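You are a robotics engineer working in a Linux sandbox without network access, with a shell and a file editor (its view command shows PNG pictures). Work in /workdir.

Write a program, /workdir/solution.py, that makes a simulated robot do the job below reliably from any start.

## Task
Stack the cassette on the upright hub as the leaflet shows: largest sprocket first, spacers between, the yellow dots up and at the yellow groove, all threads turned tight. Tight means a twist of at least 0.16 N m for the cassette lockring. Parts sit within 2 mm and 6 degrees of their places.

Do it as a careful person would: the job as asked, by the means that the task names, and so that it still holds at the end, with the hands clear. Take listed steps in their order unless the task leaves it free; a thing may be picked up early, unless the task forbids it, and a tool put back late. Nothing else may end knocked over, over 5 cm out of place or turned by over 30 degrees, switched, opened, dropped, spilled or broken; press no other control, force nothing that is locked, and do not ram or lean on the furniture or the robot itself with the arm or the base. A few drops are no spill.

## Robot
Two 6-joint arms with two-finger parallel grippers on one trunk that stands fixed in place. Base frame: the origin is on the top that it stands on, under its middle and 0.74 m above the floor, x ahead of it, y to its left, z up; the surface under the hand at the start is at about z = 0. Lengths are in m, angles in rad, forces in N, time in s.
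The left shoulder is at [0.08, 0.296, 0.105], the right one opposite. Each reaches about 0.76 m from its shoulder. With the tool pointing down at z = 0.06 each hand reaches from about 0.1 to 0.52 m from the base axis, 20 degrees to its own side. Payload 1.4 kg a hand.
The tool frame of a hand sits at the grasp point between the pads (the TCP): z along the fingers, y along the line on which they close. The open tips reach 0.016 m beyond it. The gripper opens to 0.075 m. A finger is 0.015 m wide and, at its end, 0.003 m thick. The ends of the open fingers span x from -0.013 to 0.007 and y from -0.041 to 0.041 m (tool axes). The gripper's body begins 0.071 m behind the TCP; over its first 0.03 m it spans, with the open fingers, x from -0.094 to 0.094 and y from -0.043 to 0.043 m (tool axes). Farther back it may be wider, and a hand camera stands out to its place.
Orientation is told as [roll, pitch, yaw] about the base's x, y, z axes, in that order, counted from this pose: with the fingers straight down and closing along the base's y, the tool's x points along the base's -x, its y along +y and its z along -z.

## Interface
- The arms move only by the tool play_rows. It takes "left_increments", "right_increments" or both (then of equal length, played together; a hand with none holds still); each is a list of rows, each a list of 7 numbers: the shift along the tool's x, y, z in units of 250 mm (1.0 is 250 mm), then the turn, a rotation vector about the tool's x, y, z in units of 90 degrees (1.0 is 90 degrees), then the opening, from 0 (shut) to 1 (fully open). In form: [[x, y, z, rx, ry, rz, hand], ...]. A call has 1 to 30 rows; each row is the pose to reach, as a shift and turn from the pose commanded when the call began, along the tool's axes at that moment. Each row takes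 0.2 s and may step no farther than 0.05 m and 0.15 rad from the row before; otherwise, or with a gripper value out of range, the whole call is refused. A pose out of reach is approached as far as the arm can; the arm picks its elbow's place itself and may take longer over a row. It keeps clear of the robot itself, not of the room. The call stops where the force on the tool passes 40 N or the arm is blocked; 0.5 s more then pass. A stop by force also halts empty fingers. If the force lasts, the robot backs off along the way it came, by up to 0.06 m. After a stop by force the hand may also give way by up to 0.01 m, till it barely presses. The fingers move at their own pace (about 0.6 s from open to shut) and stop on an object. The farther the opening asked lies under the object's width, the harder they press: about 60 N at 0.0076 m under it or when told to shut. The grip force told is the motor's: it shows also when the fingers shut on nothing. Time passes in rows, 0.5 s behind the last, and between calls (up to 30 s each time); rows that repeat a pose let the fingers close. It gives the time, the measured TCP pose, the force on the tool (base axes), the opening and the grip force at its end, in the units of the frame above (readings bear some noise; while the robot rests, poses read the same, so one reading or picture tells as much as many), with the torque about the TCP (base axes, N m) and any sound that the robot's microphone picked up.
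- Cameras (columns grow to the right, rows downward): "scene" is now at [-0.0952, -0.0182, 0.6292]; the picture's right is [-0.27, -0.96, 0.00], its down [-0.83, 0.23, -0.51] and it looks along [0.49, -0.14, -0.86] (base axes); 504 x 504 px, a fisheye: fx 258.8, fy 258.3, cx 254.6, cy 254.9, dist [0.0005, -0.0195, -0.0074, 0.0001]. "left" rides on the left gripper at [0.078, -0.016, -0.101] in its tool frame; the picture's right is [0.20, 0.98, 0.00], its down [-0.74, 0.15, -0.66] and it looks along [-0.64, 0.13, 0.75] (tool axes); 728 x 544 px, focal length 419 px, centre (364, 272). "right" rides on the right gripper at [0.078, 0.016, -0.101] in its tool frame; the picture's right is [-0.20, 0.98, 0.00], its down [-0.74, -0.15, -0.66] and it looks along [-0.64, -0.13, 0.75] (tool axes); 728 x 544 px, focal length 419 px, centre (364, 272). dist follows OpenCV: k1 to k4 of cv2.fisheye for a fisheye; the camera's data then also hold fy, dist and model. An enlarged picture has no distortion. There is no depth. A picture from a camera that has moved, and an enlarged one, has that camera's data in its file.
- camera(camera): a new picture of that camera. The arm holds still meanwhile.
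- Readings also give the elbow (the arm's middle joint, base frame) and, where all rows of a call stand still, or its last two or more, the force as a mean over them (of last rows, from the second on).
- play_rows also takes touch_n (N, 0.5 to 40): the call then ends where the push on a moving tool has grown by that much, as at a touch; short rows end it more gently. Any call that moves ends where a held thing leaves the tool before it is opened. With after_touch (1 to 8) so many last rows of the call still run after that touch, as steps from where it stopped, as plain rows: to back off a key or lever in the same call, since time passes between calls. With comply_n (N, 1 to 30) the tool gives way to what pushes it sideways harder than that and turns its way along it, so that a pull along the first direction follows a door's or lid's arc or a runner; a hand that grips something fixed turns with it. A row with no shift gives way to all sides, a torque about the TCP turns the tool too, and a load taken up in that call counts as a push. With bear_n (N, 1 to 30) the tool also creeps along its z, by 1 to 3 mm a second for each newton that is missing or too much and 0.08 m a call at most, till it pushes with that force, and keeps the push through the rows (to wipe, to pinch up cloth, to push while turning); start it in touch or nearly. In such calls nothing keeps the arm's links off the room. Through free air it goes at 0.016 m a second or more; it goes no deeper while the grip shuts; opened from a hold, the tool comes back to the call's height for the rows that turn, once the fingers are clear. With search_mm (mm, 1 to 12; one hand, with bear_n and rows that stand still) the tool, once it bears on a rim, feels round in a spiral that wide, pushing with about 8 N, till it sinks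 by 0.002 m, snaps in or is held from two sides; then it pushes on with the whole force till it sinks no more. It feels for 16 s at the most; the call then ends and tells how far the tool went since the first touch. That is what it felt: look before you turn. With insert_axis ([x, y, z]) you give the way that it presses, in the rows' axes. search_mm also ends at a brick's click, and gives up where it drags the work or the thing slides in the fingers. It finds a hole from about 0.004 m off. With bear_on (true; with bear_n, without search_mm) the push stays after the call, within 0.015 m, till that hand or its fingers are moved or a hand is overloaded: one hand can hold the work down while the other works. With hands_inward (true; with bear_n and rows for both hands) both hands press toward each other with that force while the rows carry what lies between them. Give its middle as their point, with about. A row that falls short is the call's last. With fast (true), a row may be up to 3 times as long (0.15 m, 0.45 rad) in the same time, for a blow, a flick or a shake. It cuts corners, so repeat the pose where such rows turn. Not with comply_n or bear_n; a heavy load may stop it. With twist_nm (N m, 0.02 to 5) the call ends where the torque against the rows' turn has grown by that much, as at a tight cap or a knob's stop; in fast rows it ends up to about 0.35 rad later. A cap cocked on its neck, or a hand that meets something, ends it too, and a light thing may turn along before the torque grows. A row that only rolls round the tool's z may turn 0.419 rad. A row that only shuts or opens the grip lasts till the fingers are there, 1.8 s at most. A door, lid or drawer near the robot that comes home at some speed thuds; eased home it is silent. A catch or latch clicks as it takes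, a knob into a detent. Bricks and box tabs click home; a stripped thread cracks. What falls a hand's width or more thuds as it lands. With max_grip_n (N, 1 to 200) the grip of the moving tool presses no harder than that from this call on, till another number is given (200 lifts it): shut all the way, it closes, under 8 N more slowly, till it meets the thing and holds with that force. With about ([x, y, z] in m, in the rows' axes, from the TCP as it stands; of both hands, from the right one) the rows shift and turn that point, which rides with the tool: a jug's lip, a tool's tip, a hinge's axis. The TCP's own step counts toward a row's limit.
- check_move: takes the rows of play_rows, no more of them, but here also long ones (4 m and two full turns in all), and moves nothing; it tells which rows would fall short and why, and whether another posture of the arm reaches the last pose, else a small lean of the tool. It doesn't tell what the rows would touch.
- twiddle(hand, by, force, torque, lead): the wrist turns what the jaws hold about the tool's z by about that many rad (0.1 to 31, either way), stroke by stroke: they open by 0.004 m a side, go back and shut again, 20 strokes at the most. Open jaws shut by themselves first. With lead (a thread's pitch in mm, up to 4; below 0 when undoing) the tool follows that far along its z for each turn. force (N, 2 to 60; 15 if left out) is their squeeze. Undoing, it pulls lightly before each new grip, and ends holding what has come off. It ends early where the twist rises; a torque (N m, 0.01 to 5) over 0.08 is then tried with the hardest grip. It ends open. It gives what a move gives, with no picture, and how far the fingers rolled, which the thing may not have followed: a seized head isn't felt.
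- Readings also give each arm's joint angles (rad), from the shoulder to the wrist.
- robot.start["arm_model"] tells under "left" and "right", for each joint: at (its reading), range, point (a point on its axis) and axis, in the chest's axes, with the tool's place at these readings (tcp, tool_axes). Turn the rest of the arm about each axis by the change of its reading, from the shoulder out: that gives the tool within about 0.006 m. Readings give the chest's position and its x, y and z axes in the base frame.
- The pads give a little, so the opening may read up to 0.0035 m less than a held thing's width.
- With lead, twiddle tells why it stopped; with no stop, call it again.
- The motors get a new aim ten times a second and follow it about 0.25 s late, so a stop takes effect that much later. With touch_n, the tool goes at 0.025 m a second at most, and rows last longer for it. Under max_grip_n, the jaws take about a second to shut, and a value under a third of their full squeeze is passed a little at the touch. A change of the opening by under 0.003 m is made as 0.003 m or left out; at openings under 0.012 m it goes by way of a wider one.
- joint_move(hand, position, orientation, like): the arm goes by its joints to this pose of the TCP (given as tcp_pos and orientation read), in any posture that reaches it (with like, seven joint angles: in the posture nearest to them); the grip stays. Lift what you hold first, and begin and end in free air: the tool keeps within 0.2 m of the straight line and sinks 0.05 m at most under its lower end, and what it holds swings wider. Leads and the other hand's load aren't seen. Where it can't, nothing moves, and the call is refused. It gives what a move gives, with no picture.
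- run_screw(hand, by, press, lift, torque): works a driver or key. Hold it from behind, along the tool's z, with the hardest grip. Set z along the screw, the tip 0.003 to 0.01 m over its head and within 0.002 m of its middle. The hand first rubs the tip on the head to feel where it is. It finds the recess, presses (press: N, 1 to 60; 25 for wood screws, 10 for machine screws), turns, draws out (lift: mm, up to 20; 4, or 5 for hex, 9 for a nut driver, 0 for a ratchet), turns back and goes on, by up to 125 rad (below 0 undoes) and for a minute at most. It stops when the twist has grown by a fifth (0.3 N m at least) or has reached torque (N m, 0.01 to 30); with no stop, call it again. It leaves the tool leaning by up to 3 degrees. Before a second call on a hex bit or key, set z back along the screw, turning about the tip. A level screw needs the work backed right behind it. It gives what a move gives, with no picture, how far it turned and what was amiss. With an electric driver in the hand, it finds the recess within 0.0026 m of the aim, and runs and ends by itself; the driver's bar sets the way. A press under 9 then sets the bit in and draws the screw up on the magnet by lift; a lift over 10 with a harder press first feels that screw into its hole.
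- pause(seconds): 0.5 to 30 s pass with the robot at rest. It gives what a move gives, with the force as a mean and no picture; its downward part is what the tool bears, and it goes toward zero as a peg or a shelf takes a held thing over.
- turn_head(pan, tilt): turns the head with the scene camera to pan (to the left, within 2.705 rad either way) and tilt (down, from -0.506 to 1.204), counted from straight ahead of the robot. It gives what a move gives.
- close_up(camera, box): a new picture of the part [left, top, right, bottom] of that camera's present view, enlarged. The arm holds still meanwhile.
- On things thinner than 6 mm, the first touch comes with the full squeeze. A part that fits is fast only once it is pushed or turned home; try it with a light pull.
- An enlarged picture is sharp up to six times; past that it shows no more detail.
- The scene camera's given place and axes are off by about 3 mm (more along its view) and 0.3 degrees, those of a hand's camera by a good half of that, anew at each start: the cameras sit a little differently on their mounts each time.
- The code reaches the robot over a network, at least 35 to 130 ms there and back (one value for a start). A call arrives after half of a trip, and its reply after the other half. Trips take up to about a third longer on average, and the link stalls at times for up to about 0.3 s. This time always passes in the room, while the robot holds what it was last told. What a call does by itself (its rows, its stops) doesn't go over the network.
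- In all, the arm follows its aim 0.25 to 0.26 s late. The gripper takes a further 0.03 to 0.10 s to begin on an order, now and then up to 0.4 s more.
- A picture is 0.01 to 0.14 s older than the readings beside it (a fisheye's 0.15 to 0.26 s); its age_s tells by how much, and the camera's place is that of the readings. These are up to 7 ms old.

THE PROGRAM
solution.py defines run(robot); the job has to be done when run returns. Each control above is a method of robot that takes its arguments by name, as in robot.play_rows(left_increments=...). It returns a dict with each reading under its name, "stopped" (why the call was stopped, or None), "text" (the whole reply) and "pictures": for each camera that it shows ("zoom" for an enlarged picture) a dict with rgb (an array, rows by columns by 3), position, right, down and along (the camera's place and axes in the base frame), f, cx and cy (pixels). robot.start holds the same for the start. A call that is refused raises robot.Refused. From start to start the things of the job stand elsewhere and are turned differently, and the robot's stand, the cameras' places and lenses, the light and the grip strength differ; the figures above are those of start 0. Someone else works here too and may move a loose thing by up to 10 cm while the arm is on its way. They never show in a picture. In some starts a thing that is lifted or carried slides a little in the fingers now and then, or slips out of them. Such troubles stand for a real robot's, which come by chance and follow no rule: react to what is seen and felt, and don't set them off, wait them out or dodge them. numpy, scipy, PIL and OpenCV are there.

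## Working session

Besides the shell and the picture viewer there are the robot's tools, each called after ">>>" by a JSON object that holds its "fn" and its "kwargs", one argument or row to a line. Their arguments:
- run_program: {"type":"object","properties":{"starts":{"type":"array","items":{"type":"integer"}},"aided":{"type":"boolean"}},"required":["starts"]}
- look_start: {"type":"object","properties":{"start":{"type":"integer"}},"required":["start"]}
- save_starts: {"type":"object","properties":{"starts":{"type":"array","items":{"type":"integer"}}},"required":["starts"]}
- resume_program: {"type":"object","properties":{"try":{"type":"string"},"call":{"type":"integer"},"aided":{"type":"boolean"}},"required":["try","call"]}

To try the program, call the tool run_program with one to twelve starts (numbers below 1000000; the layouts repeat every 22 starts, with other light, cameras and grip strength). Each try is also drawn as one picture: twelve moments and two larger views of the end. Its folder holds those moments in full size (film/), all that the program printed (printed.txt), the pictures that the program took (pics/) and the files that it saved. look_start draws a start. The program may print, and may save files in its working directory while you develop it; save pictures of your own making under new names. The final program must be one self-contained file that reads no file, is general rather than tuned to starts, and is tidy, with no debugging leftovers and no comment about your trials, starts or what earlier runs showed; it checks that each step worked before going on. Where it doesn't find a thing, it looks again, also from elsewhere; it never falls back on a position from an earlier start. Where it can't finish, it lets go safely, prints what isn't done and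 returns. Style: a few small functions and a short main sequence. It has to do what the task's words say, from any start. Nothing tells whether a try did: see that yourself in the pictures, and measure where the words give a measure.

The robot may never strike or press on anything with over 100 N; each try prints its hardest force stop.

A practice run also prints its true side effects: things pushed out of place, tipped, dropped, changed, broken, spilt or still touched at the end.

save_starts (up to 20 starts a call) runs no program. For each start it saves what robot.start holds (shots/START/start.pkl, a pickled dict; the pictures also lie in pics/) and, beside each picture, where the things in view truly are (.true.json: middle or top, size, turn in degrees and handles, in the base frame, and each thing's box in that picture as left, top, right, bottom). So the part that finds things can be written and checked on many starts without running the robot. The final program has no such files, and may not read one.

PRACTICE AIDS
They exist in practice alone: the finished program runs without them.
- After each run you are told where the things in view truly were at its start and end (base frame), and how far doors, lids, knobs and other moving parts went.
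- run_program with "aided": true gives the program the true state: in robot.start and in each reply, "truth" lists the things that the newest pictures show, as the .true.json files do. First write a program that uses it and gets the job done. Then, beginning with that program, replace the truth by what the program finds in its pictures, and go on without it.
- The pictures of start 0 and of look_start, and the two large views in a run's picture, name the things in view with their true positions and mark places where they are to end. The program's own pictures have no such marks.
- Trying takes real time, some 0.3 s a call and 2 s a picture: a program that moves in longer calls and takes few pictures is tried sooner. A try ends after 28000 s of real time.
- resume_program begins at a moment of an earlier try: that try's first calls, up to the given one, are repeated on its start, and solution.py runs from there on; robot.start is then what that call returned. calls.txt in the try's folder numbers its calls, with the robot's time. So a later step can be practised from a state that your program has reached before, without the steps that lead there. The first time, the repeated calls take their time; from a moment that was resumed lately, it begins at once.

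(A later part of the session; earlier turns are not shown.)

```bash
cd /workdir && ls && cat build.py && cat src/a_geo.py && cat src/b_arm.py
```

```text
__pycache__
build.py
fake.py
lib0.py
lib1.py
lib2.py
lib3.py
lib4.py
main.py
models.py
pics
runs
see.py
sheet.py
shots
solution.py
src
start0
tmp
vis1.py
import glob
open('/workdir/main.py','w').write(''.join(open(f).read() for f in sorted(glob.glob('/workdir/src/*.py'))))
"""Stacks the ten-speed cassette on its hub and turns the lockring tight."""
import itertools

import cv2
import numpy as np
from numpy.linalg import inv, norm
from scipy import ndimage, optimize
from scipy.spatial.transform import Rotation

X, Y, Z = np.eye(3)
RANDOM = np.random.default_rng(0)


class Trouble(Exception):
    """A step did not work."""


# ---------------------------------------------------------------- poses (4 x 4, also in batches)

def pose(place=(0, 0, 0), axes=np.eye(3)):
    place, axes = np.asarray(place, float), np.asarray(axes)
    T = np.zeros(np.broadcast_shapes(place.shape[:-1], axes.shape[:-2]) + (4, 4))
    T[..., :3, :3], T[..., :3, 3], T[..., 3, 3] = axes, place, 1
    return T


def turn(axis, angle):
    K = np.cross(np.eye(3), axis)
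    angle = np.asarray(angle, float)[..., None, None]
    return pose(axes=np.eye(3) + np.sin(angle) * K + (1 - np.cos(angle)) * K @ K)


def twist(v):
    return pose(v[..., :3], Rotation.from_rotvec(v[..., 3:]).as_matrix())


def untwist(T):
    return np.concatenate([T[..., :3, 3], Rotation.from_matrix(T[..., :3, :3]).as_rotvec()], -1)


def moved(T, by):
    return pose(by) @ T


def lifted(T, height):
    return moved(T, np.multiply.outer(height, Z))


def apply(T, points):
    return points @ np.swapaxes(T[..., :3, :3], -1, -2) + T[..., None, :3, 3]


def unit(v):
    return v / (norm(v, axis=-1, keepdims=True) + 1e-12)


def heading(T):
    return np.arctan2(T[1, 0], T[0, 0])


def level(T):
    return pose(T[:3, 3]) @ turn(Z, heading(T))


def wrap(angle):
    return (angle + np.pi) % (2 * np.pi) - np.pi


def grid(*values):
    return [v.ravel() for v in np.meshgrid(*values, indexing="ij")]


def line(start, end, step=0.02, angle=0.1):
    """The poses of a straight move, without its start."""
    v = untwist(inv(start) @ end)
    n = int(max(norm(v[:3]) / step, norm(v[3:]) / angle)) + 1
    return start @ twist(np.outer(np.arange(1, n + 1) / n, v))


# ---------------------------------------------------------------- kinematics of an arm

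DOWN = pose(axes=np.diag([-1.0, 1, -1]))
FLANGE = pose([0.1663, 0, -0.044]) @ turn(Y, np.pi / 2)
UPPER_ARM, FOREARM, BEND = 0.264, np.hypot(0.245, 0.06), np.arctan2(0.06, 0.245)
LOW = np.array([-2.58, -1.536, 0.35, -1.536, -1.536, -2.059])
HIGH = np.array([2.58, 2.059, 3.054, 1.536, 1.536, 2.059])


def links(base, q):
    """The poses of upper arm, forearm, wrist and tool."""
    upper = pose(base) @ turn(Z, q[..., 0]) @ pose([0.02, 0, 0]) @ turn(Y, q[..., 1])
    fore = upper @ pose([0, 0, UPPER_ARM]) @ turn(Y, q[..., 2] - np.pi / 2)
    wrist = fore @ pose([0.245, 0, 0.06]) @ turn(Y, q[..., 3])
    return upper, fore, wrist, wrist @ pose([0.074, 0, 0]) @ turn(Z, q[..., 4]) @ turn(X, q[..., 5]) @ FLANGE


def joints(base, T):
    """The joint angles for a tool pose; out of reach they lie beyond the elbow's range."""
    W = T @ inv(FLANGE)
    x, y, z = np.moveaxis(W[..., :3, 3] - base, -1, 0)
    swing = np.arctan2(y, x)
    M = turn(Z, -swing) @ W
    pitch = np.arctan2(-M[..., 2, 0], M[..., 0, 0])
    out, up = np.hypot(x, y) - 0.02 - 0.074 * np.cos(pitch), z + 0.074 * np.sin(pitch)
    elbow = np.arccos(np.clip((out**2 + up**2 - UPPER_ARM**2 - FOREARM**2) / (2 * UPPER_ARM * FOREARM), -1, 1))
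    shoulder = np.arctan2(out, up) - np.arctan2(FOREARM * np.sin(elbow), UPPER_ARM + FOREARM * np.cos(elbow))
    return np.stack([swing, shoulder, elbow + BEND, pitch - shoulder - elbow - BEND + np.pi / 2,
                     np.arcsin(np.clip(M[..., 1, 0], -1, 1)), np.arctan2(-M[..., 1, 2], M[..., 1, 1])], -1)


class Solid:
    """An obstacle: a box with the given half sizes, rounded about its z by radius."""

    def __init__(self, place, half, radius=0.0):
        self.inverse, self.half, self.radius = inv(place), np.array(half), radius

    def gap(self, balls):
        d = abs(apply(self.inverse, balls[..., :3])) - self.half
        side = np.hypot(np.maximum(d[..., 0], 0), np.maximum(d[..., 1], 0)) - self.radius
        return (np.hypot(np.maximum(side, 0), np.maximum(d[..., 2], 0)) - balls[..., 3]).min(-1)


def post(place, radius, bottom, top):
    return Solid(pose([place[0], place[1], (bottom + top) / 2]), [0, 0, (top - bottom) / 2], radius)


def carried(T, balls):
    centres = apply(T, balls[:, :3])
    return np.concatenate([centres, np.broadcast_to(balls[:, 3:], centres.shape[:-1] + (1,))], -1)


def gap_between(a, b):
    apart = norm(a[..., :, None, :3] - b[..., None, :, :3], axis=-1)
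    return (apart - a[..., :, None, 3] - b[..., None, :, 3]).min((-1, -2))


# Balls (x, y, z, radius) that cover the links.
UPPER_BALLS = np.array([(0, 0, z, 0.042) for z in (0.07, 0.135, 0.2, 0.264)])
FORE_BALLS = np.array([(x, 0, 0.06, 0.038) for x in (0.03, 0.085, 0.14, 0.19, 0.245)])
WRIST_BALLS = np.array([(0.04, 0, 0.02, 0.042), (0.074, 0, 0.065, 0.042)])
HAND_BALLS = np.array([(-0.044, 0, z, 0.032) for z in (-0.125, -0.165)]
                      + [(x, y, -0.083, 0.026) for x in (-0.075, -0.043, -0.011) for y in (-0.026, 0.026)])


def camera_balls(side):
    return np.array([(0.085, -0.016 * side, -0.112, 0.026), (0.035, -0.008 * side, -0.113, 0.016)])


def finger_balls(width):
    """From the roots to the two tips."""
    plate = ((-0.045, -0.05, 0.013), (-0.012, -0.048, 0.014), (-0.028, -0.027, 0.009), (-0.004, -0.024, 0.009),
             (-0.008, -0.005, 0.007), (0.001, 0.009, 0.005))
    return np.array([(x, s * (width / 2 + r / 2), z, r) for x, z, r in plate for s in (1, -1)])


# ---------------------------------------------------------------- an arm

FULL_OPENING = 0.075
ROW_UNITS = np.repeat([0.25, np.pi / 2], 3)
ERROR_SPREAD = np.r_[np.radians([1, 0.4, 0.4, 1, 1, 5]), 0.01, 0.01, 0.01]


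class Arm:
    """Takes and gives true poses: the readings are corrected by joint offsets and a shift of the base."""

    def __init__(self, robot, hand, obstacles):
        self.robot, self.hand, self.obstacles = robot, hand, obstacles
        self.side = 1 if hand == "left" else -1
        self.base = np.array([0.06, 0.3 * self.side, 0.105])
        self.error = np.zeros(9)
        self.reply = robot.start
        self.told = self.reading
        self.opening = min(self.width, FULL_OPENING)
        self.load = np.zeros((0, 4))
        self.other = None
        self.picture = robot.camera(camera=hand)["pictures"][hand]
        spread = [0.002, 0.002, 0.002, 0.0001, 0.0001, 0.003]
        fingers = View(self.picture).fit(finger_model(self.width), self.reading, spread, 0.004)
        off = (inv(self.reading) @ fingers.place)[:3, 3] if fingers.share > 0.5 else np.zeros(3)
        self.mount = pose(-off) @ inv(self.reading) @ camera_pose(self.picture)

    @property
    def reading(self):
        axes = Rotation.from_euler("xyz", self.reply[self.hand + "_orientation"]).as_matrix()
        return pose(self.reply[self.hand + "_tcp_pos"], axes) @ DOWN

    @property
    def width(self):
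        return self.reply[self.hand + "_gripper_width"]

    @property
    def tool(self):
        return self.corrected(self.reading)

    @property
    def aim(self):
        return self.corrected(self.told)

    def forward(self, q):
        return links(self.base + self.error[6:], q + self.error[:6])[-1]

    def inverse(self, T):
        return joints(self.base + self.error[6:], T) - self.error[:6]

    def corrected(self, reading):
        return self.forward(joints(self.base, reading))

    def balls(self, q, width=None):
        """The balls round upper arm, forearm with wrist, camera, hand and fingers."""
        upper, fore, wrist, tool = links(self.base + self.error[6:], q + self.error[:6])
        fingers = finger_balls(max(self.width, self.opening) if width is None else width)
        return (carried(upper, UPPER_BALLS), np.concatenate([carried(fore, FORE_BALLS), carried(wrist, WRIST_BALLS)], -2),
                carried(tool, camera_balls(self.side)), carried(tool, HAND_BALLS), carried(tool, fingers))

    def room(self, q, width=None, near=()):
        """The least distance to anything, with 0.1 rad to a joint's end counting as 0.02 m.

        The fingers may touch the obstacles that are named in near."""
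        q = np.asarray(q)
        play = np.minimum(q - LOW, HIGH - q).min(-1)
        inside = play > 0
        room = np.where(inside, 0.005 + 0.15 * play, -0.01)
        if not inside.any():
            return room
        q = q[inside]
        upper, fore, camera, hand, fingers = self.balls(q, width)
        load = carried(self.forward(q), self.load if not near else self.load[:0])
        grip = np.concatenate([hand, fingers, load], -2)
        bulk = np.concatenate([upper, fore, camera, hand], -2)
        whole = np.concatenate([upper, fore, camera, grip], -2)
        foot, trunk = post(self.base, 0.045, 0, 0.14), post(-Y * 0.3 * self.side + X * 0.06, 0.06, 0, 0.14)
        gaps = [room[inside], foot.gap(camera) + 0.005, foot.gap(grip) - 0.02, gap_between(camera, upper) + 0.012,
                gap_between(grip, upper) - 0.01, post((0, 0), 0.035, 0, 0.2).gap(whole), trunk.gap(whole),
                norm(fore[:, -1, :2] - self.base[:2], axis=-1) - 0.08]
        gaps += [solid.gap(bulk if name in near else whole) for name, solid in self.obstacles()]
        if not near:
            other = np.concatenate(self.other.balls(self.other.inverse(self.other.tool)))
            gaps.append(gap_between(whole, other) - 0.015)
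        room[inside] = np.min(gaps, 0)
        return room

    def rows(self, poses, opening):
        steps = untwist(inv(self.told) @ poses) / ROW_UNITS
        return {self.hand + "_increments": [[*map(float, step), float(opening / FULL_OPENING)] for step in steps]}

    def play(self, poses, opening=None, **options):
        """Moves through the poses; tells whether it got to their end without a stop."""
        self.opening = self.opening if opening is None else opening
        poses = links(self.base, self.inverse(np.array(poses)))[-1]
        for i in range(0, len(poses), 30):
            self.reply = self.robot.play_rows(**self.rows(poses[i:i + 30], self.opening), **options)
            self.told = poses[i:i + 30][-1]
            if self.reply["stopped"] or norm(self.told[:3, 3] - self.reading[:3, 3]) > 0.025:
                self.told = self.reading
                return False
        return True

    def follow(self, poses, opening=None, **options):
        if not self.play(poses, opening, **options):
            raise Trouble(f"the {self.hand} arm was held up")

    def move(self, T, step=0.02, opening=None, rest=0):
        self.follow([*line(self.aim, T, step)] + [T] * rest, opening)

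    def grip(self, opening, **options):
        self.follow([self.aim] * 2, opening, **options)

    def settle(self, T, tolerance=0.0005):
        """Aims beyond T by what the soft joints fall short of it."""
        for _ in range(5):
            miss = untwist(inv(self.tool) @ T)
            if norm(miss[:3]) < tolerance and norm(miss[3:]) < 0.01:
                return
            if norm(untwist(inv(self.tool) @ self.aim)[:3]) > 0.008:
                raise Trouble(f"the {self.hand} hand touches something")
            self.move(self.aim @ twist(miss), 0.01, rest=1)

    def clear_ways(self, starts, ends, start, goal):
        """Which straight ways in joint space keep their distance; near start and goal less of it will do."""
        clear = np.ones(len(starts), bool)
        for parts in ((0, 0.25, 0.5, 0.75, 1), np.arange(1, 32, 2) / 32, np.arange(1, 64, 2) / 64):
            q = starts[clear, None] + (ends - starts)[clear, None] * np.array(parts)[:, None]
            need = [self.room(end) - 0.003 + 0.06 * norm(q - end, axis=-1) for end in (start, goal)]
            clear[clear] = (self.room(q) > np.minimum(0.018, np.minimum(*need))).all(-1)
            if not clear.any():
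                break
        return clear

    def route(self, start, goal):
        for count, spread in ((0, 0), (25, 0.25), (40, 0.5), (80, 0.5), (120, 0.9)):
            sides = []
            for end in (start, goal):
                vias = end + np.outer(RANDOM.uniform(0, 0.5, count), start + goal - 2 * end)
                vias = np.vstack([end, vias + RANDOM.normal(0, spread, (count, 6)) - [0, spread, 0, 0, 0, 0]])
                sides.append(vias[self.clear_ways(np.tile(end, (count + 1, 1)), vias, start, goal)])
            ways = np.array([(start, a, b, goal) for a in sides[0] for b in sides[1]]).reshape(-1, 4, 6)
            ways = ways[np.argsort(norm(np.diff(ways, axis=1), axis=-1).sum(1))][:600]
            for i in range(0, len(ways), 40):
                for way in ways[i:i + 40][self.clear_ways(ways[i:i + 40, 1], ways[i:i + 40, 2], start, goal)]:
                    return way
        raise Trouble(f"the {self.hand} arm finds no free way")

    def travel(self, T, opening=None):
        """Goes to T round the obstacles."""
        self.opening = self.opening if opening is None else opening
        way = self.route(self.inverse(self.aim), self.inverse(T))
        poses = []
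        for a, b in zip(way, way[1:]):
            if norm(b - a) > 1e-6:
                fine = self.forward(np.linspace(a, b, 101))
                steps = untwist(inv(fine[:-1]) @ fine[1:])
                rows = np.maximum(norm(steps[:, :3], axis=1) / 0.04, norm(steps[:, 3:], axis=1) / 0.13).max() * 100
                poses += [*self.forward(np.linspace(a, b, int(rows) + 2)[1:]), self.forward(b)]
        self.follow(poses or [T])

    def rise(self):
        """Takes the fingers straight up, leaning the hand outward so that the wrist can follow."""
        T, parts = self.aim, np.arange(1, 9) / 8
        across = turn(Z, self.inverse(T)[0])[:3, 1]
        self.follow(pose(T[:3, 3] + np.outer(parts, 0.16 * Z)) @ turn(across, -0.8 * parts) @ pose(axes=T[:3, :3]))

    def park(self):
        self.travel(self.forward(np.array([2.4 * self.side, 0.45, 0.95, 0.7, 0, 0])))

    def look(self, point=None, size=None):
        """A picture from the hand's camera, enlarged to a square of that size round the point."""
        if point is None:
            picture = self.robot.camera(camera=self.hand)["pictures"][self.hand]
        else:
            picture = enlarge(self.robot, self.hand, self.picture, self.tool @ self.mount, point, size)
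        axes = self.reading[:3, :3].T @ camera_pose(picture)[:3, :3]
        return View(picture, self.tool @ pose(self.mount[:3, 3], axes))

    def vantage(self, point, toward, distance, near=None):
        """A free tool pose from which the camera sees the point, from about the direction toward."""
        n = 6000
        away = unit(unit(toward) + RANDOM.normal(0, 0.2, (n, 3)))
        far = distance * RANDOM.uniform(0.85, 1.4, n)
        aside = turn(Y, RANDOM.uniform(-0.3, 0.3, n)) @ turn(X, RANDOM.uniform(-0.35, -0.08, n))
        across = unit(np.cross(away, RANDOM.normal(size=(n, 3))))
        cameras = pose(point + away * far[:, None], np.stack([across, np.cross(across, away), -away], -1)) @ aside
        tools = cameras @ inv(self.mount)
        q = self.inverse(tools)
        room = self.room(q)
        near = self.inverse(self.aim) if near is None else self.inverse(near)
        cost = norm(away - unit(toward), axis=1) + 0.5 * far / distance + 0.15 * norm(q - near, axis=1)
        cost += 40 * np.maximum(0.035 - room, 0)
        if room[cost.argmin()] < 0.015:
            raise Trouble(f"the {self.hand} camera can't get there")
        return tools[cost.argmin()]
```

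```bash
cd /workdir && cat src/c_see.py src/d_models.py
```

```text
# ---------------------------------------------------------------- fitting edge models to pictures

TINTS = {"light": [[0.33, 0.34, 0.33]], "dark": [[-0.33, -0.34, -0.33]], "yellow": [[0.5, 0.5, -1]],
         "blue": [[-1, 0, 1]], "red": [[1, -1, 0]], "any": 0.7 * np.eye(3)}


def camera_pose(picture):
    u, _, v = np.linalg.svd(np.c_[picture["right"], picture["down"], picture["along"]])
    return pose(picture["position"], u @ v)


def pixels(picture, points):
    """Where points, given in the camera's axes, show in a picture."""
    xy = points[..., :2] / np.maximum(points[..., 2:], 1e-3)
    if "dist" in picture:
        r = norm(xy, axis=-1, keepdims=True) + 1e-9
        xy = xy / r * np.arctan(r) * np.polyval([*picture["dist"][::-1], 1], np.arctan(r) ** 2)
    return xy * [picture["f"], picture.get("fy", picture["f"])] + [picture["cx"] - 0.5, picture["cy"] - 0.5]


def enlarge(robot, camera, picture, place, point, size):
    seen = apply(inv(place), np.array([point]))[0]
    shape = np.array(picture["rgb"].shape[1::-1], float)
    half = min(picture["f"] * size / norm(seen) / shape[1], 1) * shape / 2
    middle = np.clip(pixels(picture, seen) + 0.5, half, shape - half)
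    box = [float(v) for v in (*(middle - half), *(middle + half))]
    return robot.close_up(camera=camera, box=box)["pictures"]["zoom"]


def sample(image, spots):
    spots = spots.astype(np.float32)
    values = cv2.remap(image, spots[..., 0], spots[..., 1], cv2.INTER_LINEAR, borderMode=cv2.BORDER_REPLICATE)
    return values.reshape(*spots.shape[:2], -1)


class View:
    """A picture and the pose of its camera."""

    def __init__(self, picture, place=None):
        self.picture, self.place = picture, camera_pose(picture) if place is None else place
        self.smooth = cv2.GaussianBlur(picture["rgb"].astype(np.float32), (0, 0), 0.8) / 255
        self.tints = {}

    def tint(self, name):
        if name not in self.tints:
            self.tints[name] = self.smooth @ np.float32(TINTS[name]).T
        return self.tints[name]

    def pixels(self, points):
        return pixels(self.picture, apply(inv(self.place), points))

    def shows(self, spots):
        return ((spots > 2) & (spots < np.array(self.smooth.shape[1::-1]) - 3)).all(-1)

    def scale(self, T):
        return self.picture["f"] / norm(T[:3, 3] - self.place[:3, 3])

    def outline(self, edges, T):
        """The edges' pixels, their outward normals and how far they move along these with a twist of T."""
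        to_camera = inv(self.place) @ T
        points, along, out = edges(inv(to_camera)[:3, 3])
        seen, spots = apply(to_camera, points), self.pixels(apply(T, points))
        normals = unit(self.pixels(apply(T, points + 1e-4 * along)) - spots)[:, ::-1] * [-1, 1]
        normals *= np.sign(((self.pixels(apply(T, points + 1e-4 * out)) - spots) * normals).sum(1))[:, None]
        rates = np.c_[normals, -(normals * seen[:, :2]).sum(1) / seen[:, 2]] * self.picture["f"] / seen[:, 2:]
        rates = rates @ to_camera[:3, :3]
        keep = self.shows(spots) & (seen[:, 2] > 0.02)
        return spots[keep], normals[keep], np.c_[rates, np.cross(points, rates)][keep]

    def contrast(self, name, inner, outer):
        step = sample(self.tint(name), inner) - sample(self.tint(name), outer)
        return norm(step, axis=-1) if name == "any" else step[..., 0]

    def slide(self, model, T, reach):
        """Shifts T across the line of sight to where the model's edges match best; gives that and the match."""
        span = reach * self.scale(T)
        step = max(1.5, span / 20)
        shifts = np.stack(grid(*[np.arange(-span, span + step, step)] * 2), -1)
        score = np.zeros(len(shifts))
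        for name, edges in model:
            spots, normals, _ = self.outline(edges, T)
            if len(spots):
                spots, across = spots[:, None] + shifts, normals[:, None] * step
                score += np.clip(self.contrast(name, spots - across, spots + across), -0.05, 0.12).sum(0)
        best = np.argmax(score * (1 - 0.1 * (shifts**2).sum(1) / span**2))
        depth = (inv(self.place) @ T)[2, 3]
        return moved(T, self.place[:3, :2] @ shifts[best] * depth / self.picture["f"]), score[best]

    def probe(self, name, edges, T, reach):
        """For each edge point: how far off the picture's edge lies, the rates, a weight and a tolerance."""
        spots, normals, rates = self.outline(edges, T)
        if not len(spots):
            return np.zeros(0), rates, np.zeros(0), np.zeros(0)
        span = int(max(3, reach * self.scale(T)))
        steps = np.arange(-span, span + 1)
        spots = spots[:, None] + normals[:, None] * steps[:, None]
        slope = self.contrast(name, spots - normals[:, None], spots + normals[:, None]) / 2
        best = np.argmax(slope * (1 - 0.5 * (steps / span) ** 2), 1)
        inner = np.clip(best, 1, 2 * span - 1)
        a, b, c = (slope[np.arange(len(best)), inner + i] for i in (-1, 0, 1))
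        off = steps[inner] + np.clip((a - c) / (2 * (a - 2 * b + c) - 1e-9), -1, 1)
        return off, rates, ((best == inner) & (b > 0.008)) * np.minimum(b / 0.03, 1), np.full(len(off), max(1, span / 4))

    def fit(self, model, guess, spread, search=0.0, reaches=(0.002, 0.0012, 0.0007, 0.0004)):
        """The pose at which the model fits, within about spread (m and rad, in its own axes) of the guess."""
        guess = self.slide(model, guess, search)[0] if search else guess
        T, prior = guess, np.diag(1 / np.square(spread))
        for reach in np.repeat(reaches, 2):
            off, rates, weight, tolerance = map(np.concatenate, zip(*[self.probe(*part, T, reach) for part in model]))
            change, pull = np.zeros(6), prior @ untwist(inv(guess) @ T)
            for _ in range(5):
                trust = weight / (1 + ((off - rates @ change) / tolerance) ** 2) ** 2 / tolerance**2
                firmness = rates.T @ (rates * trust[:, None]) + prior
                change = np.linalg.solve(firmness, rates.T @ (trust * off) - pull)
            T = T @ twist(change)
        total = sum(len(edges((inv(T) @ self.place)[:3, 3])[0]) for _, edges in model)
        return Fit(T, ((weight > 0) & (abs(off - rates @ change) < 1)).sum() / max(total, 1), firmness)


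class Fit:
    """A fitted pose, the share of the model's edges that lie on edges in the picture, and the pose's firmness."""

    def __init__(self, place, share, firmness):
        self.place, self.share, self.firmness = place, share, firmness


# ---------------------------------------------------------------- the things' shapes
# A model lists (tint, edges); edges(eye) gives points, directions and normals that point away from the tint.

TEETH = (36, 32, 28, 24, 21, 18, 16, 14, 12, 11)
PLATE, SPACER = 0.0016, 0.00235
SHOULDER, HUB_HEIGHT = -0.0376, 0.162
SLOT_PITCH, RACK_FLOOR = 0.0383, 0.012


def tip_radius(teeth):
    return 0.00635 / np.sin(np.pi / teeth) + 0.0019


def polar(radius, angle):
    return np.stack([radius * np.cos(angle), radius * np.sin(angle), 0 * angle], -1)


def circle(radius, count, inward=False):
    out = polar(1, np.arange(count) * 2 * np.pi / count)
    return radius * out, -out if inward else out


def toothed_rim(teeth):
    tip, corners = tip_radius(teeth), []
    for angle in np.pi / 2 + np.arange(teeth) * 2 * np.pi / teeth:
        corners += [*apply(turn(Z, angle), np.array([(tip, -0.00165, 0), (tip, 0.00165, 0)]))]
        gullet = (tip - 0.0019) * X + polar(0.00395, np.radians(np.linspace(242, 118, 7)))
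        corners += [*apply(turn(Z, angle + np.pi / teeth), gullet)]
    points, along, _ = lines([(a, b, Z) for a, b in zip(corners, np.roll(corners, -1, 0))], 0.0015)(None)
    return points, np.cross(along, Z)


def splined_bore():
    angles = np.radians(np.add.outer(40 * np.arange(9), (-4, 4, 16, 24))).ravel()
    return polar(np.tile((0.0165, 0.0165, 0.0176, 0.0176), 9), angles), polar(-1, angles)


def lines(segments, step=0.001):
    rows = []
    for a, b, out in np.array(segments, float).reshape(-1, 3, 3):
        count = max(1, int(norm(b - a) / step))
        rows += [(a + (b - a) * (i + 0.5) / count, unit(b - a), out) for i in range(count)]
    edges = tuple(np.array(rows).reshape(-1, 3, 3).swapaxes(0, 1))
    return lambda eye: edges


def wall(loop, top, bottom, hide=False):
    """The outline of an upright wall along a loop; with hide, only where it faces away from the eye."""
    points, out = loop

    def edges(eye):
        facing = ((eye - points) * out).sum(1) > 0
        heights = np.where(facing == (eye[2] > top), bottom, top)
        keep = ~(facing & hide)
        return (points + np.outer(heights, Z))[keep], np.cross(Z, out)[keep], out[keep]
    return edges


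def bevelled(loop, height, bevel):
    points, out = loop

    def edges(eye):
        beyond = ((eye - points) * out).sum(1) < height - eye[2]
        return points + height * Z - bevel * np.where(beyond[:, None], out, Z), np.cross(Z, out), out
    return edges


def placed(model, T):
    def move(edges):
        def moved_edges(eye):
            points, along, out = edges(apply(inv(T), eye[None])[0])
            return apply(T, points), along @ T[:3, :3].T, out @ T[:3, :3].T
        return moved_edges
    return [(name, move(edges)) for name, edges in model]


def sprocket_model(teeth, bore=True):
    """x points to the yellow dot, z out of the dot's face."""
    loops = [toothed_rim(teeth)] + [splined_bore()] * bore
    return [("any", wall(loop, PLATE / 2, -PLATE / 2, True)) for loop in loops]


def dot_model(teeth):
    place, size = {11: (0.0187, 0.0015), 12: (0.0193, 0.0017)}.get(teeth, (0.0205, 0.00225))
    top = PLATE / 2 + 0.001 * (teeth == 11)
    return placed([("yellow", wall(circle(size, 16), 0, 0))], pose([place, 0, top]))


def spacer_model():
    return [("blue", wall(circle(0.0205, 90), SPACER / 2, -SPACER / 2)),
            ("blue", wall(circle(0.0178, 70, True), SPACER / 2, -SPACER / 2, True))]


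def cap_model():
    """The hub's frame lies in the middle of its top, with x toward the yellow groove."""
    return [("light", bevelled(circle(0.00955, 60), -0.001, 0.00047)),
            ("light", bevelled(circle(0.00595, 40, True), -0.001, 0.00047))]


def hub_model(bare=0.036):
    """The hub's top and that much of its splines."""
    def flanks(eye):
        out = polar(1, np.arctan2(eye[1], eye[0]) + np.arccos(0.01722 / norm(eye[:2])) * np.array([1, -1]))
        return lines([(0.01722 * u - 0.004 * Z, 0.01722 * u - min(bare, 0.02) * Z, u) for u in out])(eye)

    def rim(eye):
        points, along, out = wall(circle(0.01497, 80, True), 0, 0)(eye)
        far = ((eye - points) * out).sum(1) > 0
        return points[far], along[far], out[far]

    def groove(eye):
        sides = [s for s in (1, -1) if s * eye[1] < 0.4 * norm(eye[:2])]
        return lines([((0.01605, s * 0.00262, -0.001), (0.01605, s * 0.00262, 0.002 - bare), s * Y) for s in sides])(eye)

    return cap_model() + [("light", rim)] + [("yellow", groove), ("any", flanks)] * (bare > 0.008)


def finger_model(width):
    segments = []
    for s in (1, -1):
        y = s * width / 2
        segments += [((0.006, y + s * 0.00276, 0.013), (0.006, y + s * 0.0058, -0.004), s * Y),
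                     ((-0.00537, y, 0.0149), (-0.01793, y, 0.001), Z - X), ((0.002, y, 0.01492), (-0.006, y, 0.01492), Z)]
        segments += [((0.006, y + s * 0.0003, 0.0142), (0.006, y + s * 0.0024, 0.0142), Z)] * 3
    return [("dark", lines(segments, 0.0007))]
```

```bash
cd /workdir && cat src/e_survey.py src/f_bench.py src/g_plan.py; cat solution.py
```

```text
# ---------------------------------------------------------------- the bench, seen from the head

CELL = 0.004
GROUND = np.stack(np.meshgrid(np.arange(-0.12, 0.76, CELL), np.arange(-1.04, 0.72, CELL), 0, indexing="ij"), -1)[:, :, 0]
RACK_HALF, BOARD_HALF = (0.13, 0.065), (0.115, 0.175)
# Places on the board, from its middle: x points from the sprockets' row to the spacers.
SPROCKET_PEGS = {14: (-0.071, 0.132, 0.025), 12: (-0.071, 0.042, 0.025), 11: (-0.071, -0.043, 0.025)}
LOCKRING_PEG = (-0.071, -0.128, 0.030)
SPACER_PEGS = [(0.011, 0.108 - 0.072 * i, 0.0272) for i in range(4)] + [(0.081, 0.144 - 0.072 * i, 0.0272) for i in range(5)]


def colours(view, height):
    """Maps of the bench at that height: where it shows mat, wood, paper and yellow."""
    spots = view.pixels(GROUND + height * Z)
    rgb = sample(view.smooth, spots) * view.shows(spots)[..., None]
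    total = rgb.sum(-1) + 0.02
    red, green, blue = np.moveaxis(rgb, -1, 0) / total
    mat = green - red > 0.035
    return {"mat": mat, "wood": (red - green > 0.03) & (red - green < 0.2) & (green - blue > 0.045),
            "paper": (total > 1.7 * np.median(total[mat])) & (abs(red - blue) < 0.09) & ~mat,
            "yellow": (np.minimum(red, green) - blue) * total}


def find_plank(wood, half, open_end=0.0):
    """The pose of the wooden rectangle with these half sizes, and how well it fits.

    That much of its far end may be hidden."""
    span = np.arange(-60, 61) * CELL
    spots = np.stack(np.meshgrid(span, span, 0, indexing="ij"), -1)[:, :, 0]
    found = []
    for angle in np.radians(np.arange(-50, 50, 1.5)):
        local = apply(turn(Z, -angle), spots)
        out = (abs(local[..., :2]) - half).max(-1)
        shown = local[..., 0] < half[0] - open_end if open_end else True
        border = shown * np.clip(-out / CELL * 2, -1, 1) * (abs(out) < 0.014)
        pattern = border / abs(border).sum() + 0.5 * (out < 0) / (out < 0).sum()
        score = cv2.filter2D(wood.astype(np.float32), -1, pattern.astype(np.float32), borderType=cv2.BORDER_CONSTANT)
        best = np.unravel_index(score.argmax(), score.shape)
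        found.append((pose(GROUND[best]) @ turn(Z, angle), score[best]))
    return max(found, key=lambda candidate: candidate[1])


def yellow_spots(view, count=8):
    """Places where the hub may stand: thin yellow marks at the height of its groove."""
    yellow = colours(view, HUB_HEIGHT - 0.018)["yellow"]
    ridge = ndimage.gaussian_filter(yellow, 1) - ndimage.maximum_filter(ndimage.minimum_filter(yellow, 4), 8)
    ridge[(ridge < ndimage.maximum_filter(ridge, 9)) | (GROUND[..., 0] < 0.12)] = -1
    return GROUND.reshape(-1, 3)[np.argsort(-ridge.ravel())[:count]] + (0.016, 0, HUB_HEIGHT)


class Clutter:
    """Whatever else stands on the bench: leaflets that lean back, and things up to a hand's width high."""

    def __init__(self, view, known):
        low = colours(view, 0.05)
        other = ~low["mat"] & ~low["wood"] & (GROUND[..., 0] > 0.2)
        paper = colours(view, 0)["paper"] & (GROUND[..., 0] > 0.2)
        eye = view.place[:3, 3]
        for mask, level_of_map in ((other, 0.05), (paper, 0)):
            heights = (np.arange(0, 0.19, 0.015) - level_of_map) / (eye[2] - level_of_map)
            spots = GROUND[mask] + level_of_map * Z
            sight = spots[:, None] + heights[:, None] * (eye - spots)[:, None]
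            sight = np.concatenate([sight, np.full(sight.shape[:2] + (1,), 0.02)], -1)
            mask[mask] = np.min([solid.gap(sight) for solid in known], 0) > 0
        paper = ndimage.binary_opening(paper, iterations=2)
        behind = np.cumsum(np.maximum.accumulate(paper), 0) * CELL
        height = np.maximum(0.11 * ndimage.binary_opening(other, iterations=2), np.minimum(1.9 * behind, 0.28))
        filled = height[::2, ::2, None] > np.arange(0.004, 0.45, 2 * CELL)
        self.distance = ndimage.distance_transform_edt(~filled) * 2 * CELL - CELL

    def gap(self, balls):
        cells = np.moveaxis((balls[..., :3] - GROUND[0, 0] - 0.004 * Z) / (2 * CELL), -1, 0)
        return (ndimage.map_coordinates(self.distance, cells, order=1, mode="nearest") - balls[..., 3]).min(-1)


def seat(teeth):
    """The height of a stacked sprocket's middle in the hub's frame."""
    return SHOULDER + TEETH.index(teeth) * (PLATE + SPACER) + PLATE / 2


def disc(T, teeth):
    return Solid(T, [0, 0, PLATE / 2], tip_radius(teeth))


class Bench:
    """Where the things are and how far the work has got."""

    def __init__(self, robot):
        self.robot = robot
        self.hub = self.rack = self.board = self.clutter = self.picture = None
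        self.racked = dict.fromkeys(TEETH[:7], np.eye(4))
        self.spacer_pegs = list(SPACER_PEGS)
        self.stacked = []

    def slot(self, teeth):
        """The pose that a sprocket has in the rack with its dot at the top."""
        place = [(3 - TEETH.index(teeth)) * SLOT_PITCH, 0, RACK_FLOOR + tip_radius(teeth) - 0.0003]
        return self.rack @ pose(place) @ turn(Y, -np.pi / 2)

    def things(self):
        solids = [("hub", post(self.hub[:3, 3], 0.0175, 0, self.hub[2, 3])),
                  ("flange", post(self.hub[:3, 3], 0.035, 0, self.hub[2, 3] + SHOULDER - 0.006)),
                  ("foot", Solid(moved(self.hub, -self.hub[2, 3] * Z), [0.055, 0.055, 0.01])),
                  ("rack", Solid(self.rack, [*RACK_HALF, 0.028])), ("board", Solid(self.board, [*BOARD_HALF, 0.03]))]
        solids += [(teeth, disc(self.slot(teeth) @ offset, teeth)) for teeth, offset in self.racked.items()]
        return solids + [("stack", disc(lifted(self.hub, seat(teeth)), teeth)) for teeth in self.stacked]

    def obstacles(self):
        table = [("table", Solid(pose(-Z), [9, 9, 1]))]
        if self.clutter is None:
            return table + [("unknown", Solid(pose(0.63 * X), [0.5, 9, 0.18]))]
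        return table + [("clutter", self.clutter)] + self.things()

    def look(self, point=None, size=None):
        """A picture from the head, enlarged to a square of that size round the point."""
        if point is None:
            self.picture = self.robot.camera(camera="scene")["pictures"]["scene"]
            return View(self.picture)
        return View(enlarge(self.robot, "scene", self.picture, camera_pose(self.picture), point, size))

    def find_hub(self, view):
        for spot in yellow_spots(view):
            close = self.look(spot, 0.19)
            fit = close.fit(hub_model(), pose(spot) @ turn(Z, np.pi), [0.01, 0.01, 0.0001, 0.001, 0.001, 0.1], 0.025)
            fit = close.fit(hub_model(), pose([*fit.place[:2, 3], HUB_HEIGHT]) @ turn(Z, np.pi), [0.01, 0.01, 0.0001, 0.001, 0.001, 0.003])
            if fit.share > 0.55:
                return fit.place
        return None

    def survey(self):
        """Finds hub, rack and board, turning the head if need be."""
        for pan in (-0.3, -0.8, 0.2):
            self.robot.turn_head(pan=pan, tilt=1.0)
            self.robot.pause(seconds=0.5)
            view = self.look()
            wood = colours(view, 0.012)["wood"]
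            (rack, rack_match), (board, board_match) = find_plank(wood, RACK_HALF, 0.06), find_plank(wood, BOARD_HALF)
            self.hub = self.find_hub(view) if self.hub is None else self.hub
            if self.hub is not None and rack_match > 0.6 and board_match > 0.6:
                self.rack, self.board = rack, board
                self.clutter = Clutter(view, [solid for _, solid in self.things()])
                return
        raise Trouble("hub, rack and board were not all found")


# ---------------------------------------------------------------- choosing grips (tool poses in a part's frame)

ENOUGH_ROOM, LEAST_ROOM = 0.02, 0.005
PINCH_DEPTH, PINCH_OPENING = 0.014, 0.02
STEP = np.radians(5)
ANGLES, SKEWS, SLOT_LEANS = STEP * np.arange(-26, 27), 3 * STEP * np.arange(-7, 8), (0, 0.12, -0.12)


def pinch(teeth, angle, skew, side):
    """A grip on a sprocket's faces; the hand comes from angle, and the tips lie skew farther round the rim."""
    back, across = polar(1, angle), np.multiply.outer(side, Z)
    axes = np.stack([np.cross(back, across), across, -back], -1)
    return pose(polar(tip_radius(teeth) - PINCH_DEPTH, angle + skew) + 0.016 * back, axes)


def drawn_back(grip, teeth):
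    """The pose in which the fingers of a pinch have just left the sprocket."""
    way = unit((grip @ pose(0.016 * Z))[..., :3, 3])
    corner = apply(grip, np.array([(0.007, 0, 0.016), (-0.005, 0, 0.016), (-0.02, 0, 0), (-0.04, 0, -0.025)]))
    ahead = (corner * way[..., None, :]).sum(-1)
    inside = np.maximum((tip_radius(teeth) + 0.012) ** 2 - (corner**2).sum(-1) + ahead**2, 0)
    return moved(grip, way * (np.sqrt(inside) - ahead * (inside > 0)).max(-1)[..., None])


def release_height(teeth):
    """How low a pinched sprocket goes, with a finger under it."""
    return seat(teeth) + 0.005


def out_of_slot(teeth, lean, part=1.0):
    """Lifts a sprocket, in its slot's axes, by that part of the way out; leaning it lets the wrist reach higher."""
    bottom = -tip_radius(teeth) * X
    return pose(bottom + np.multiply.outer(part, 0.021 * X)) @ turn(Y, lean * np.square(part)) @ pose(-bottom)


def least_room(arm, poses, width, near):
    return np.minimum(arm.room(arm.inverse(np.array(poses)), width, near).min(0), ENOUGH_ROOM)


def pinch_rooms(bench, arm, teeth, slot):
    """All pinches (by skew, side and angle) and the room that they leave in the slot, on the way out and at the hub."""
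    skew, side, angle = np.meshgrid(SKEWS, (1, -1), ANGLES, indexing="ij")
    grips = pinch(teeth, angle, skew, side)
    away, low = drawn_back(grips, teeth), lifted(bench.hub, release_height(teeth))
    in_slot = least_room(arm, [slot @ grips, slot @ away], PINCH_OPENING, [teeth])
    out = np.max([least_room(arm, [slot @ out_of_slot(teeth, lean) @ grips], PLATE, [teeth]) - 0.03 * abs(lean)
                  for lean in SLOT_LEANS], 0)
    at_hub = least_room(arm, [lifted(bench.hub, 0.015) @ grips, low @ grips, low @ away], 0.006, ["hub", "stack", teeth])
    return grips, in_slot, np.minimum(in_slot, out), at_hub


def worth(room):
    return np.where(room > LEAST_ROOM, room, -1)


def plan_pinch(bench, arms, teeth, slot, rolled):
    """The next thing to do with a sprocket that is rolled so far in its slot: an arm, a pinch in the slot and a turn.

    With no turn the sprocket goes to the hub. Else it has to be turned in its slot first, since no
    hand can both take it out and put it on with the dot at the groove."""
    rooms = [(arm, *pinch_rooms(bench, arm, teeth, slot)) for arm in arms]
    rolls = np.subtract.outer(ANGLES, ANGLES) - rolled
    effort = np.where(abs(rolls) > STEP / 2, 0.005 + 0.003 * abs(rolls), 0) + 0.003 * SKEWS[:, None, None, None] ** 2
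    ways = []
    for arm, grips, _, out, at_hub in rooms:
        value = worth(np.minimum(out[..., :, None], at_hub[..., None, :])) - effort
        i = np.unravel_index(value.argmax(), value.shape)
        ways.append((value[i], arm, grips[i[:3]], rolls[i[2:]]))
    value, arm, grip, needed = max(ways, key=lambda way: way[0])
    if value < -0.5:
        raise Trouble(f"no hand can take the {teeth} tooth sprocket from the rack to the hub")
    if abs(needed) <= STEP / 2:
        return arm, grip, 0
    strokes = []
    for (arm, grips, in_slot, _, _), steps in itertools.product(rooms, range(1, int(abs(needed) / STEP) + 2)):
        room = np.lib.stride_tricks.sliding_window_view(in_slot, steps + 1, -1).min(-1)
        angle = min(steps * STEP, abs(needed))
        value = 30 * (worth(room) - 0.001 * SKEWS[:, None, None] ** 2) + angle / abs(needed)
        i = np.unravel_index(value.argmax(), value.shape)
        strokes.append((value[i], arm, grips[i[0], i[1], i[2] + steps * (needed < 0)], np.sign(needed) * angle))
    value, arm, grip, angle = max(strokes, key=lambda stroke: stroke[0])
    if value < 0:
        raise Trouble(f"no hand can turn the {teeth} tooth sprocket in its slot")
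    return arm, grip, angle


def edge_grip(angle, lean, below):
    """A grip across a flat part's rim with the fingers' lower corners, which reach that far below its middle."""
    lean = np.asarray(lean, float)
    inward = np.minimum(below / np.tan(2 * lean), 0.004)
    touch = np.stack([0.006 - below * np.sin(lean) - inward * np.cos(lean), 0 * lean,
                      0.015 - below * np.cos(lean) + inward * np.sin(lean)], -1)
    return turn(Z, angle) @ turn(Y, -lean) @ DOWN @ pose(-touch)


LEANS = np.radians([15, 20, 25, 30, 35, 40])
AROUND = np.radians(np.arange(-180, 180, 5))


def edge_rooms(bench, arm, part, angles, below, width):
    """The room that each edge grip (lean, angle) leaves at the part and, from all round, at the hub."""
    grips = edge_grip(angles, LEANS[:, None], below)
    at_part = least_room(arm, [part @ grips, lifted(part, 0.03) @ grips], width, ["board"])
    at_hub = least_room(arm, [lifted(bench.hub, h) @ grips for h in (0.025, -0.006)], width, ["hub", "stack"])
    penalty = 0.008 * abs(LEANS[:, None] - LEANS[2])
    return grips, at_part - penalty, at_hub - penalty
import sys; sys.path.insert(0,'/workdir')
from main import *
import pickle
def run(robot):
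    obs={'table':Solid(pose([0,0,-0.5]),[3,3,0.5]),'things':Solid(pose([0.63,0,0]),[0.5,3,0.18])}
    L,R=[Arm(robot,h,lambda:obs) for h in ('left','right')];L.other,R.other=R,L
    for a in (L,R): a.rise()
    for a in (L,R): a.park()
    out=[]
    for pan in (0.0,-0.9):
        r=robot.turn_head(pan=pan,tilt=1.0);robot.pause(seconds=0.5);r=robot.camera(camera='scene');p=r['pictures']['scene']
        tiles=[robot.close_up(camera='scene',box=[u-90,v-90,u+90,v+90])['pictures']['zoom'] for u,v in ((170,252),(334,252))]
        out.append((p,r['truth'],tiles))
    pickle.dump(out,open('out.pkl','wb'))
```

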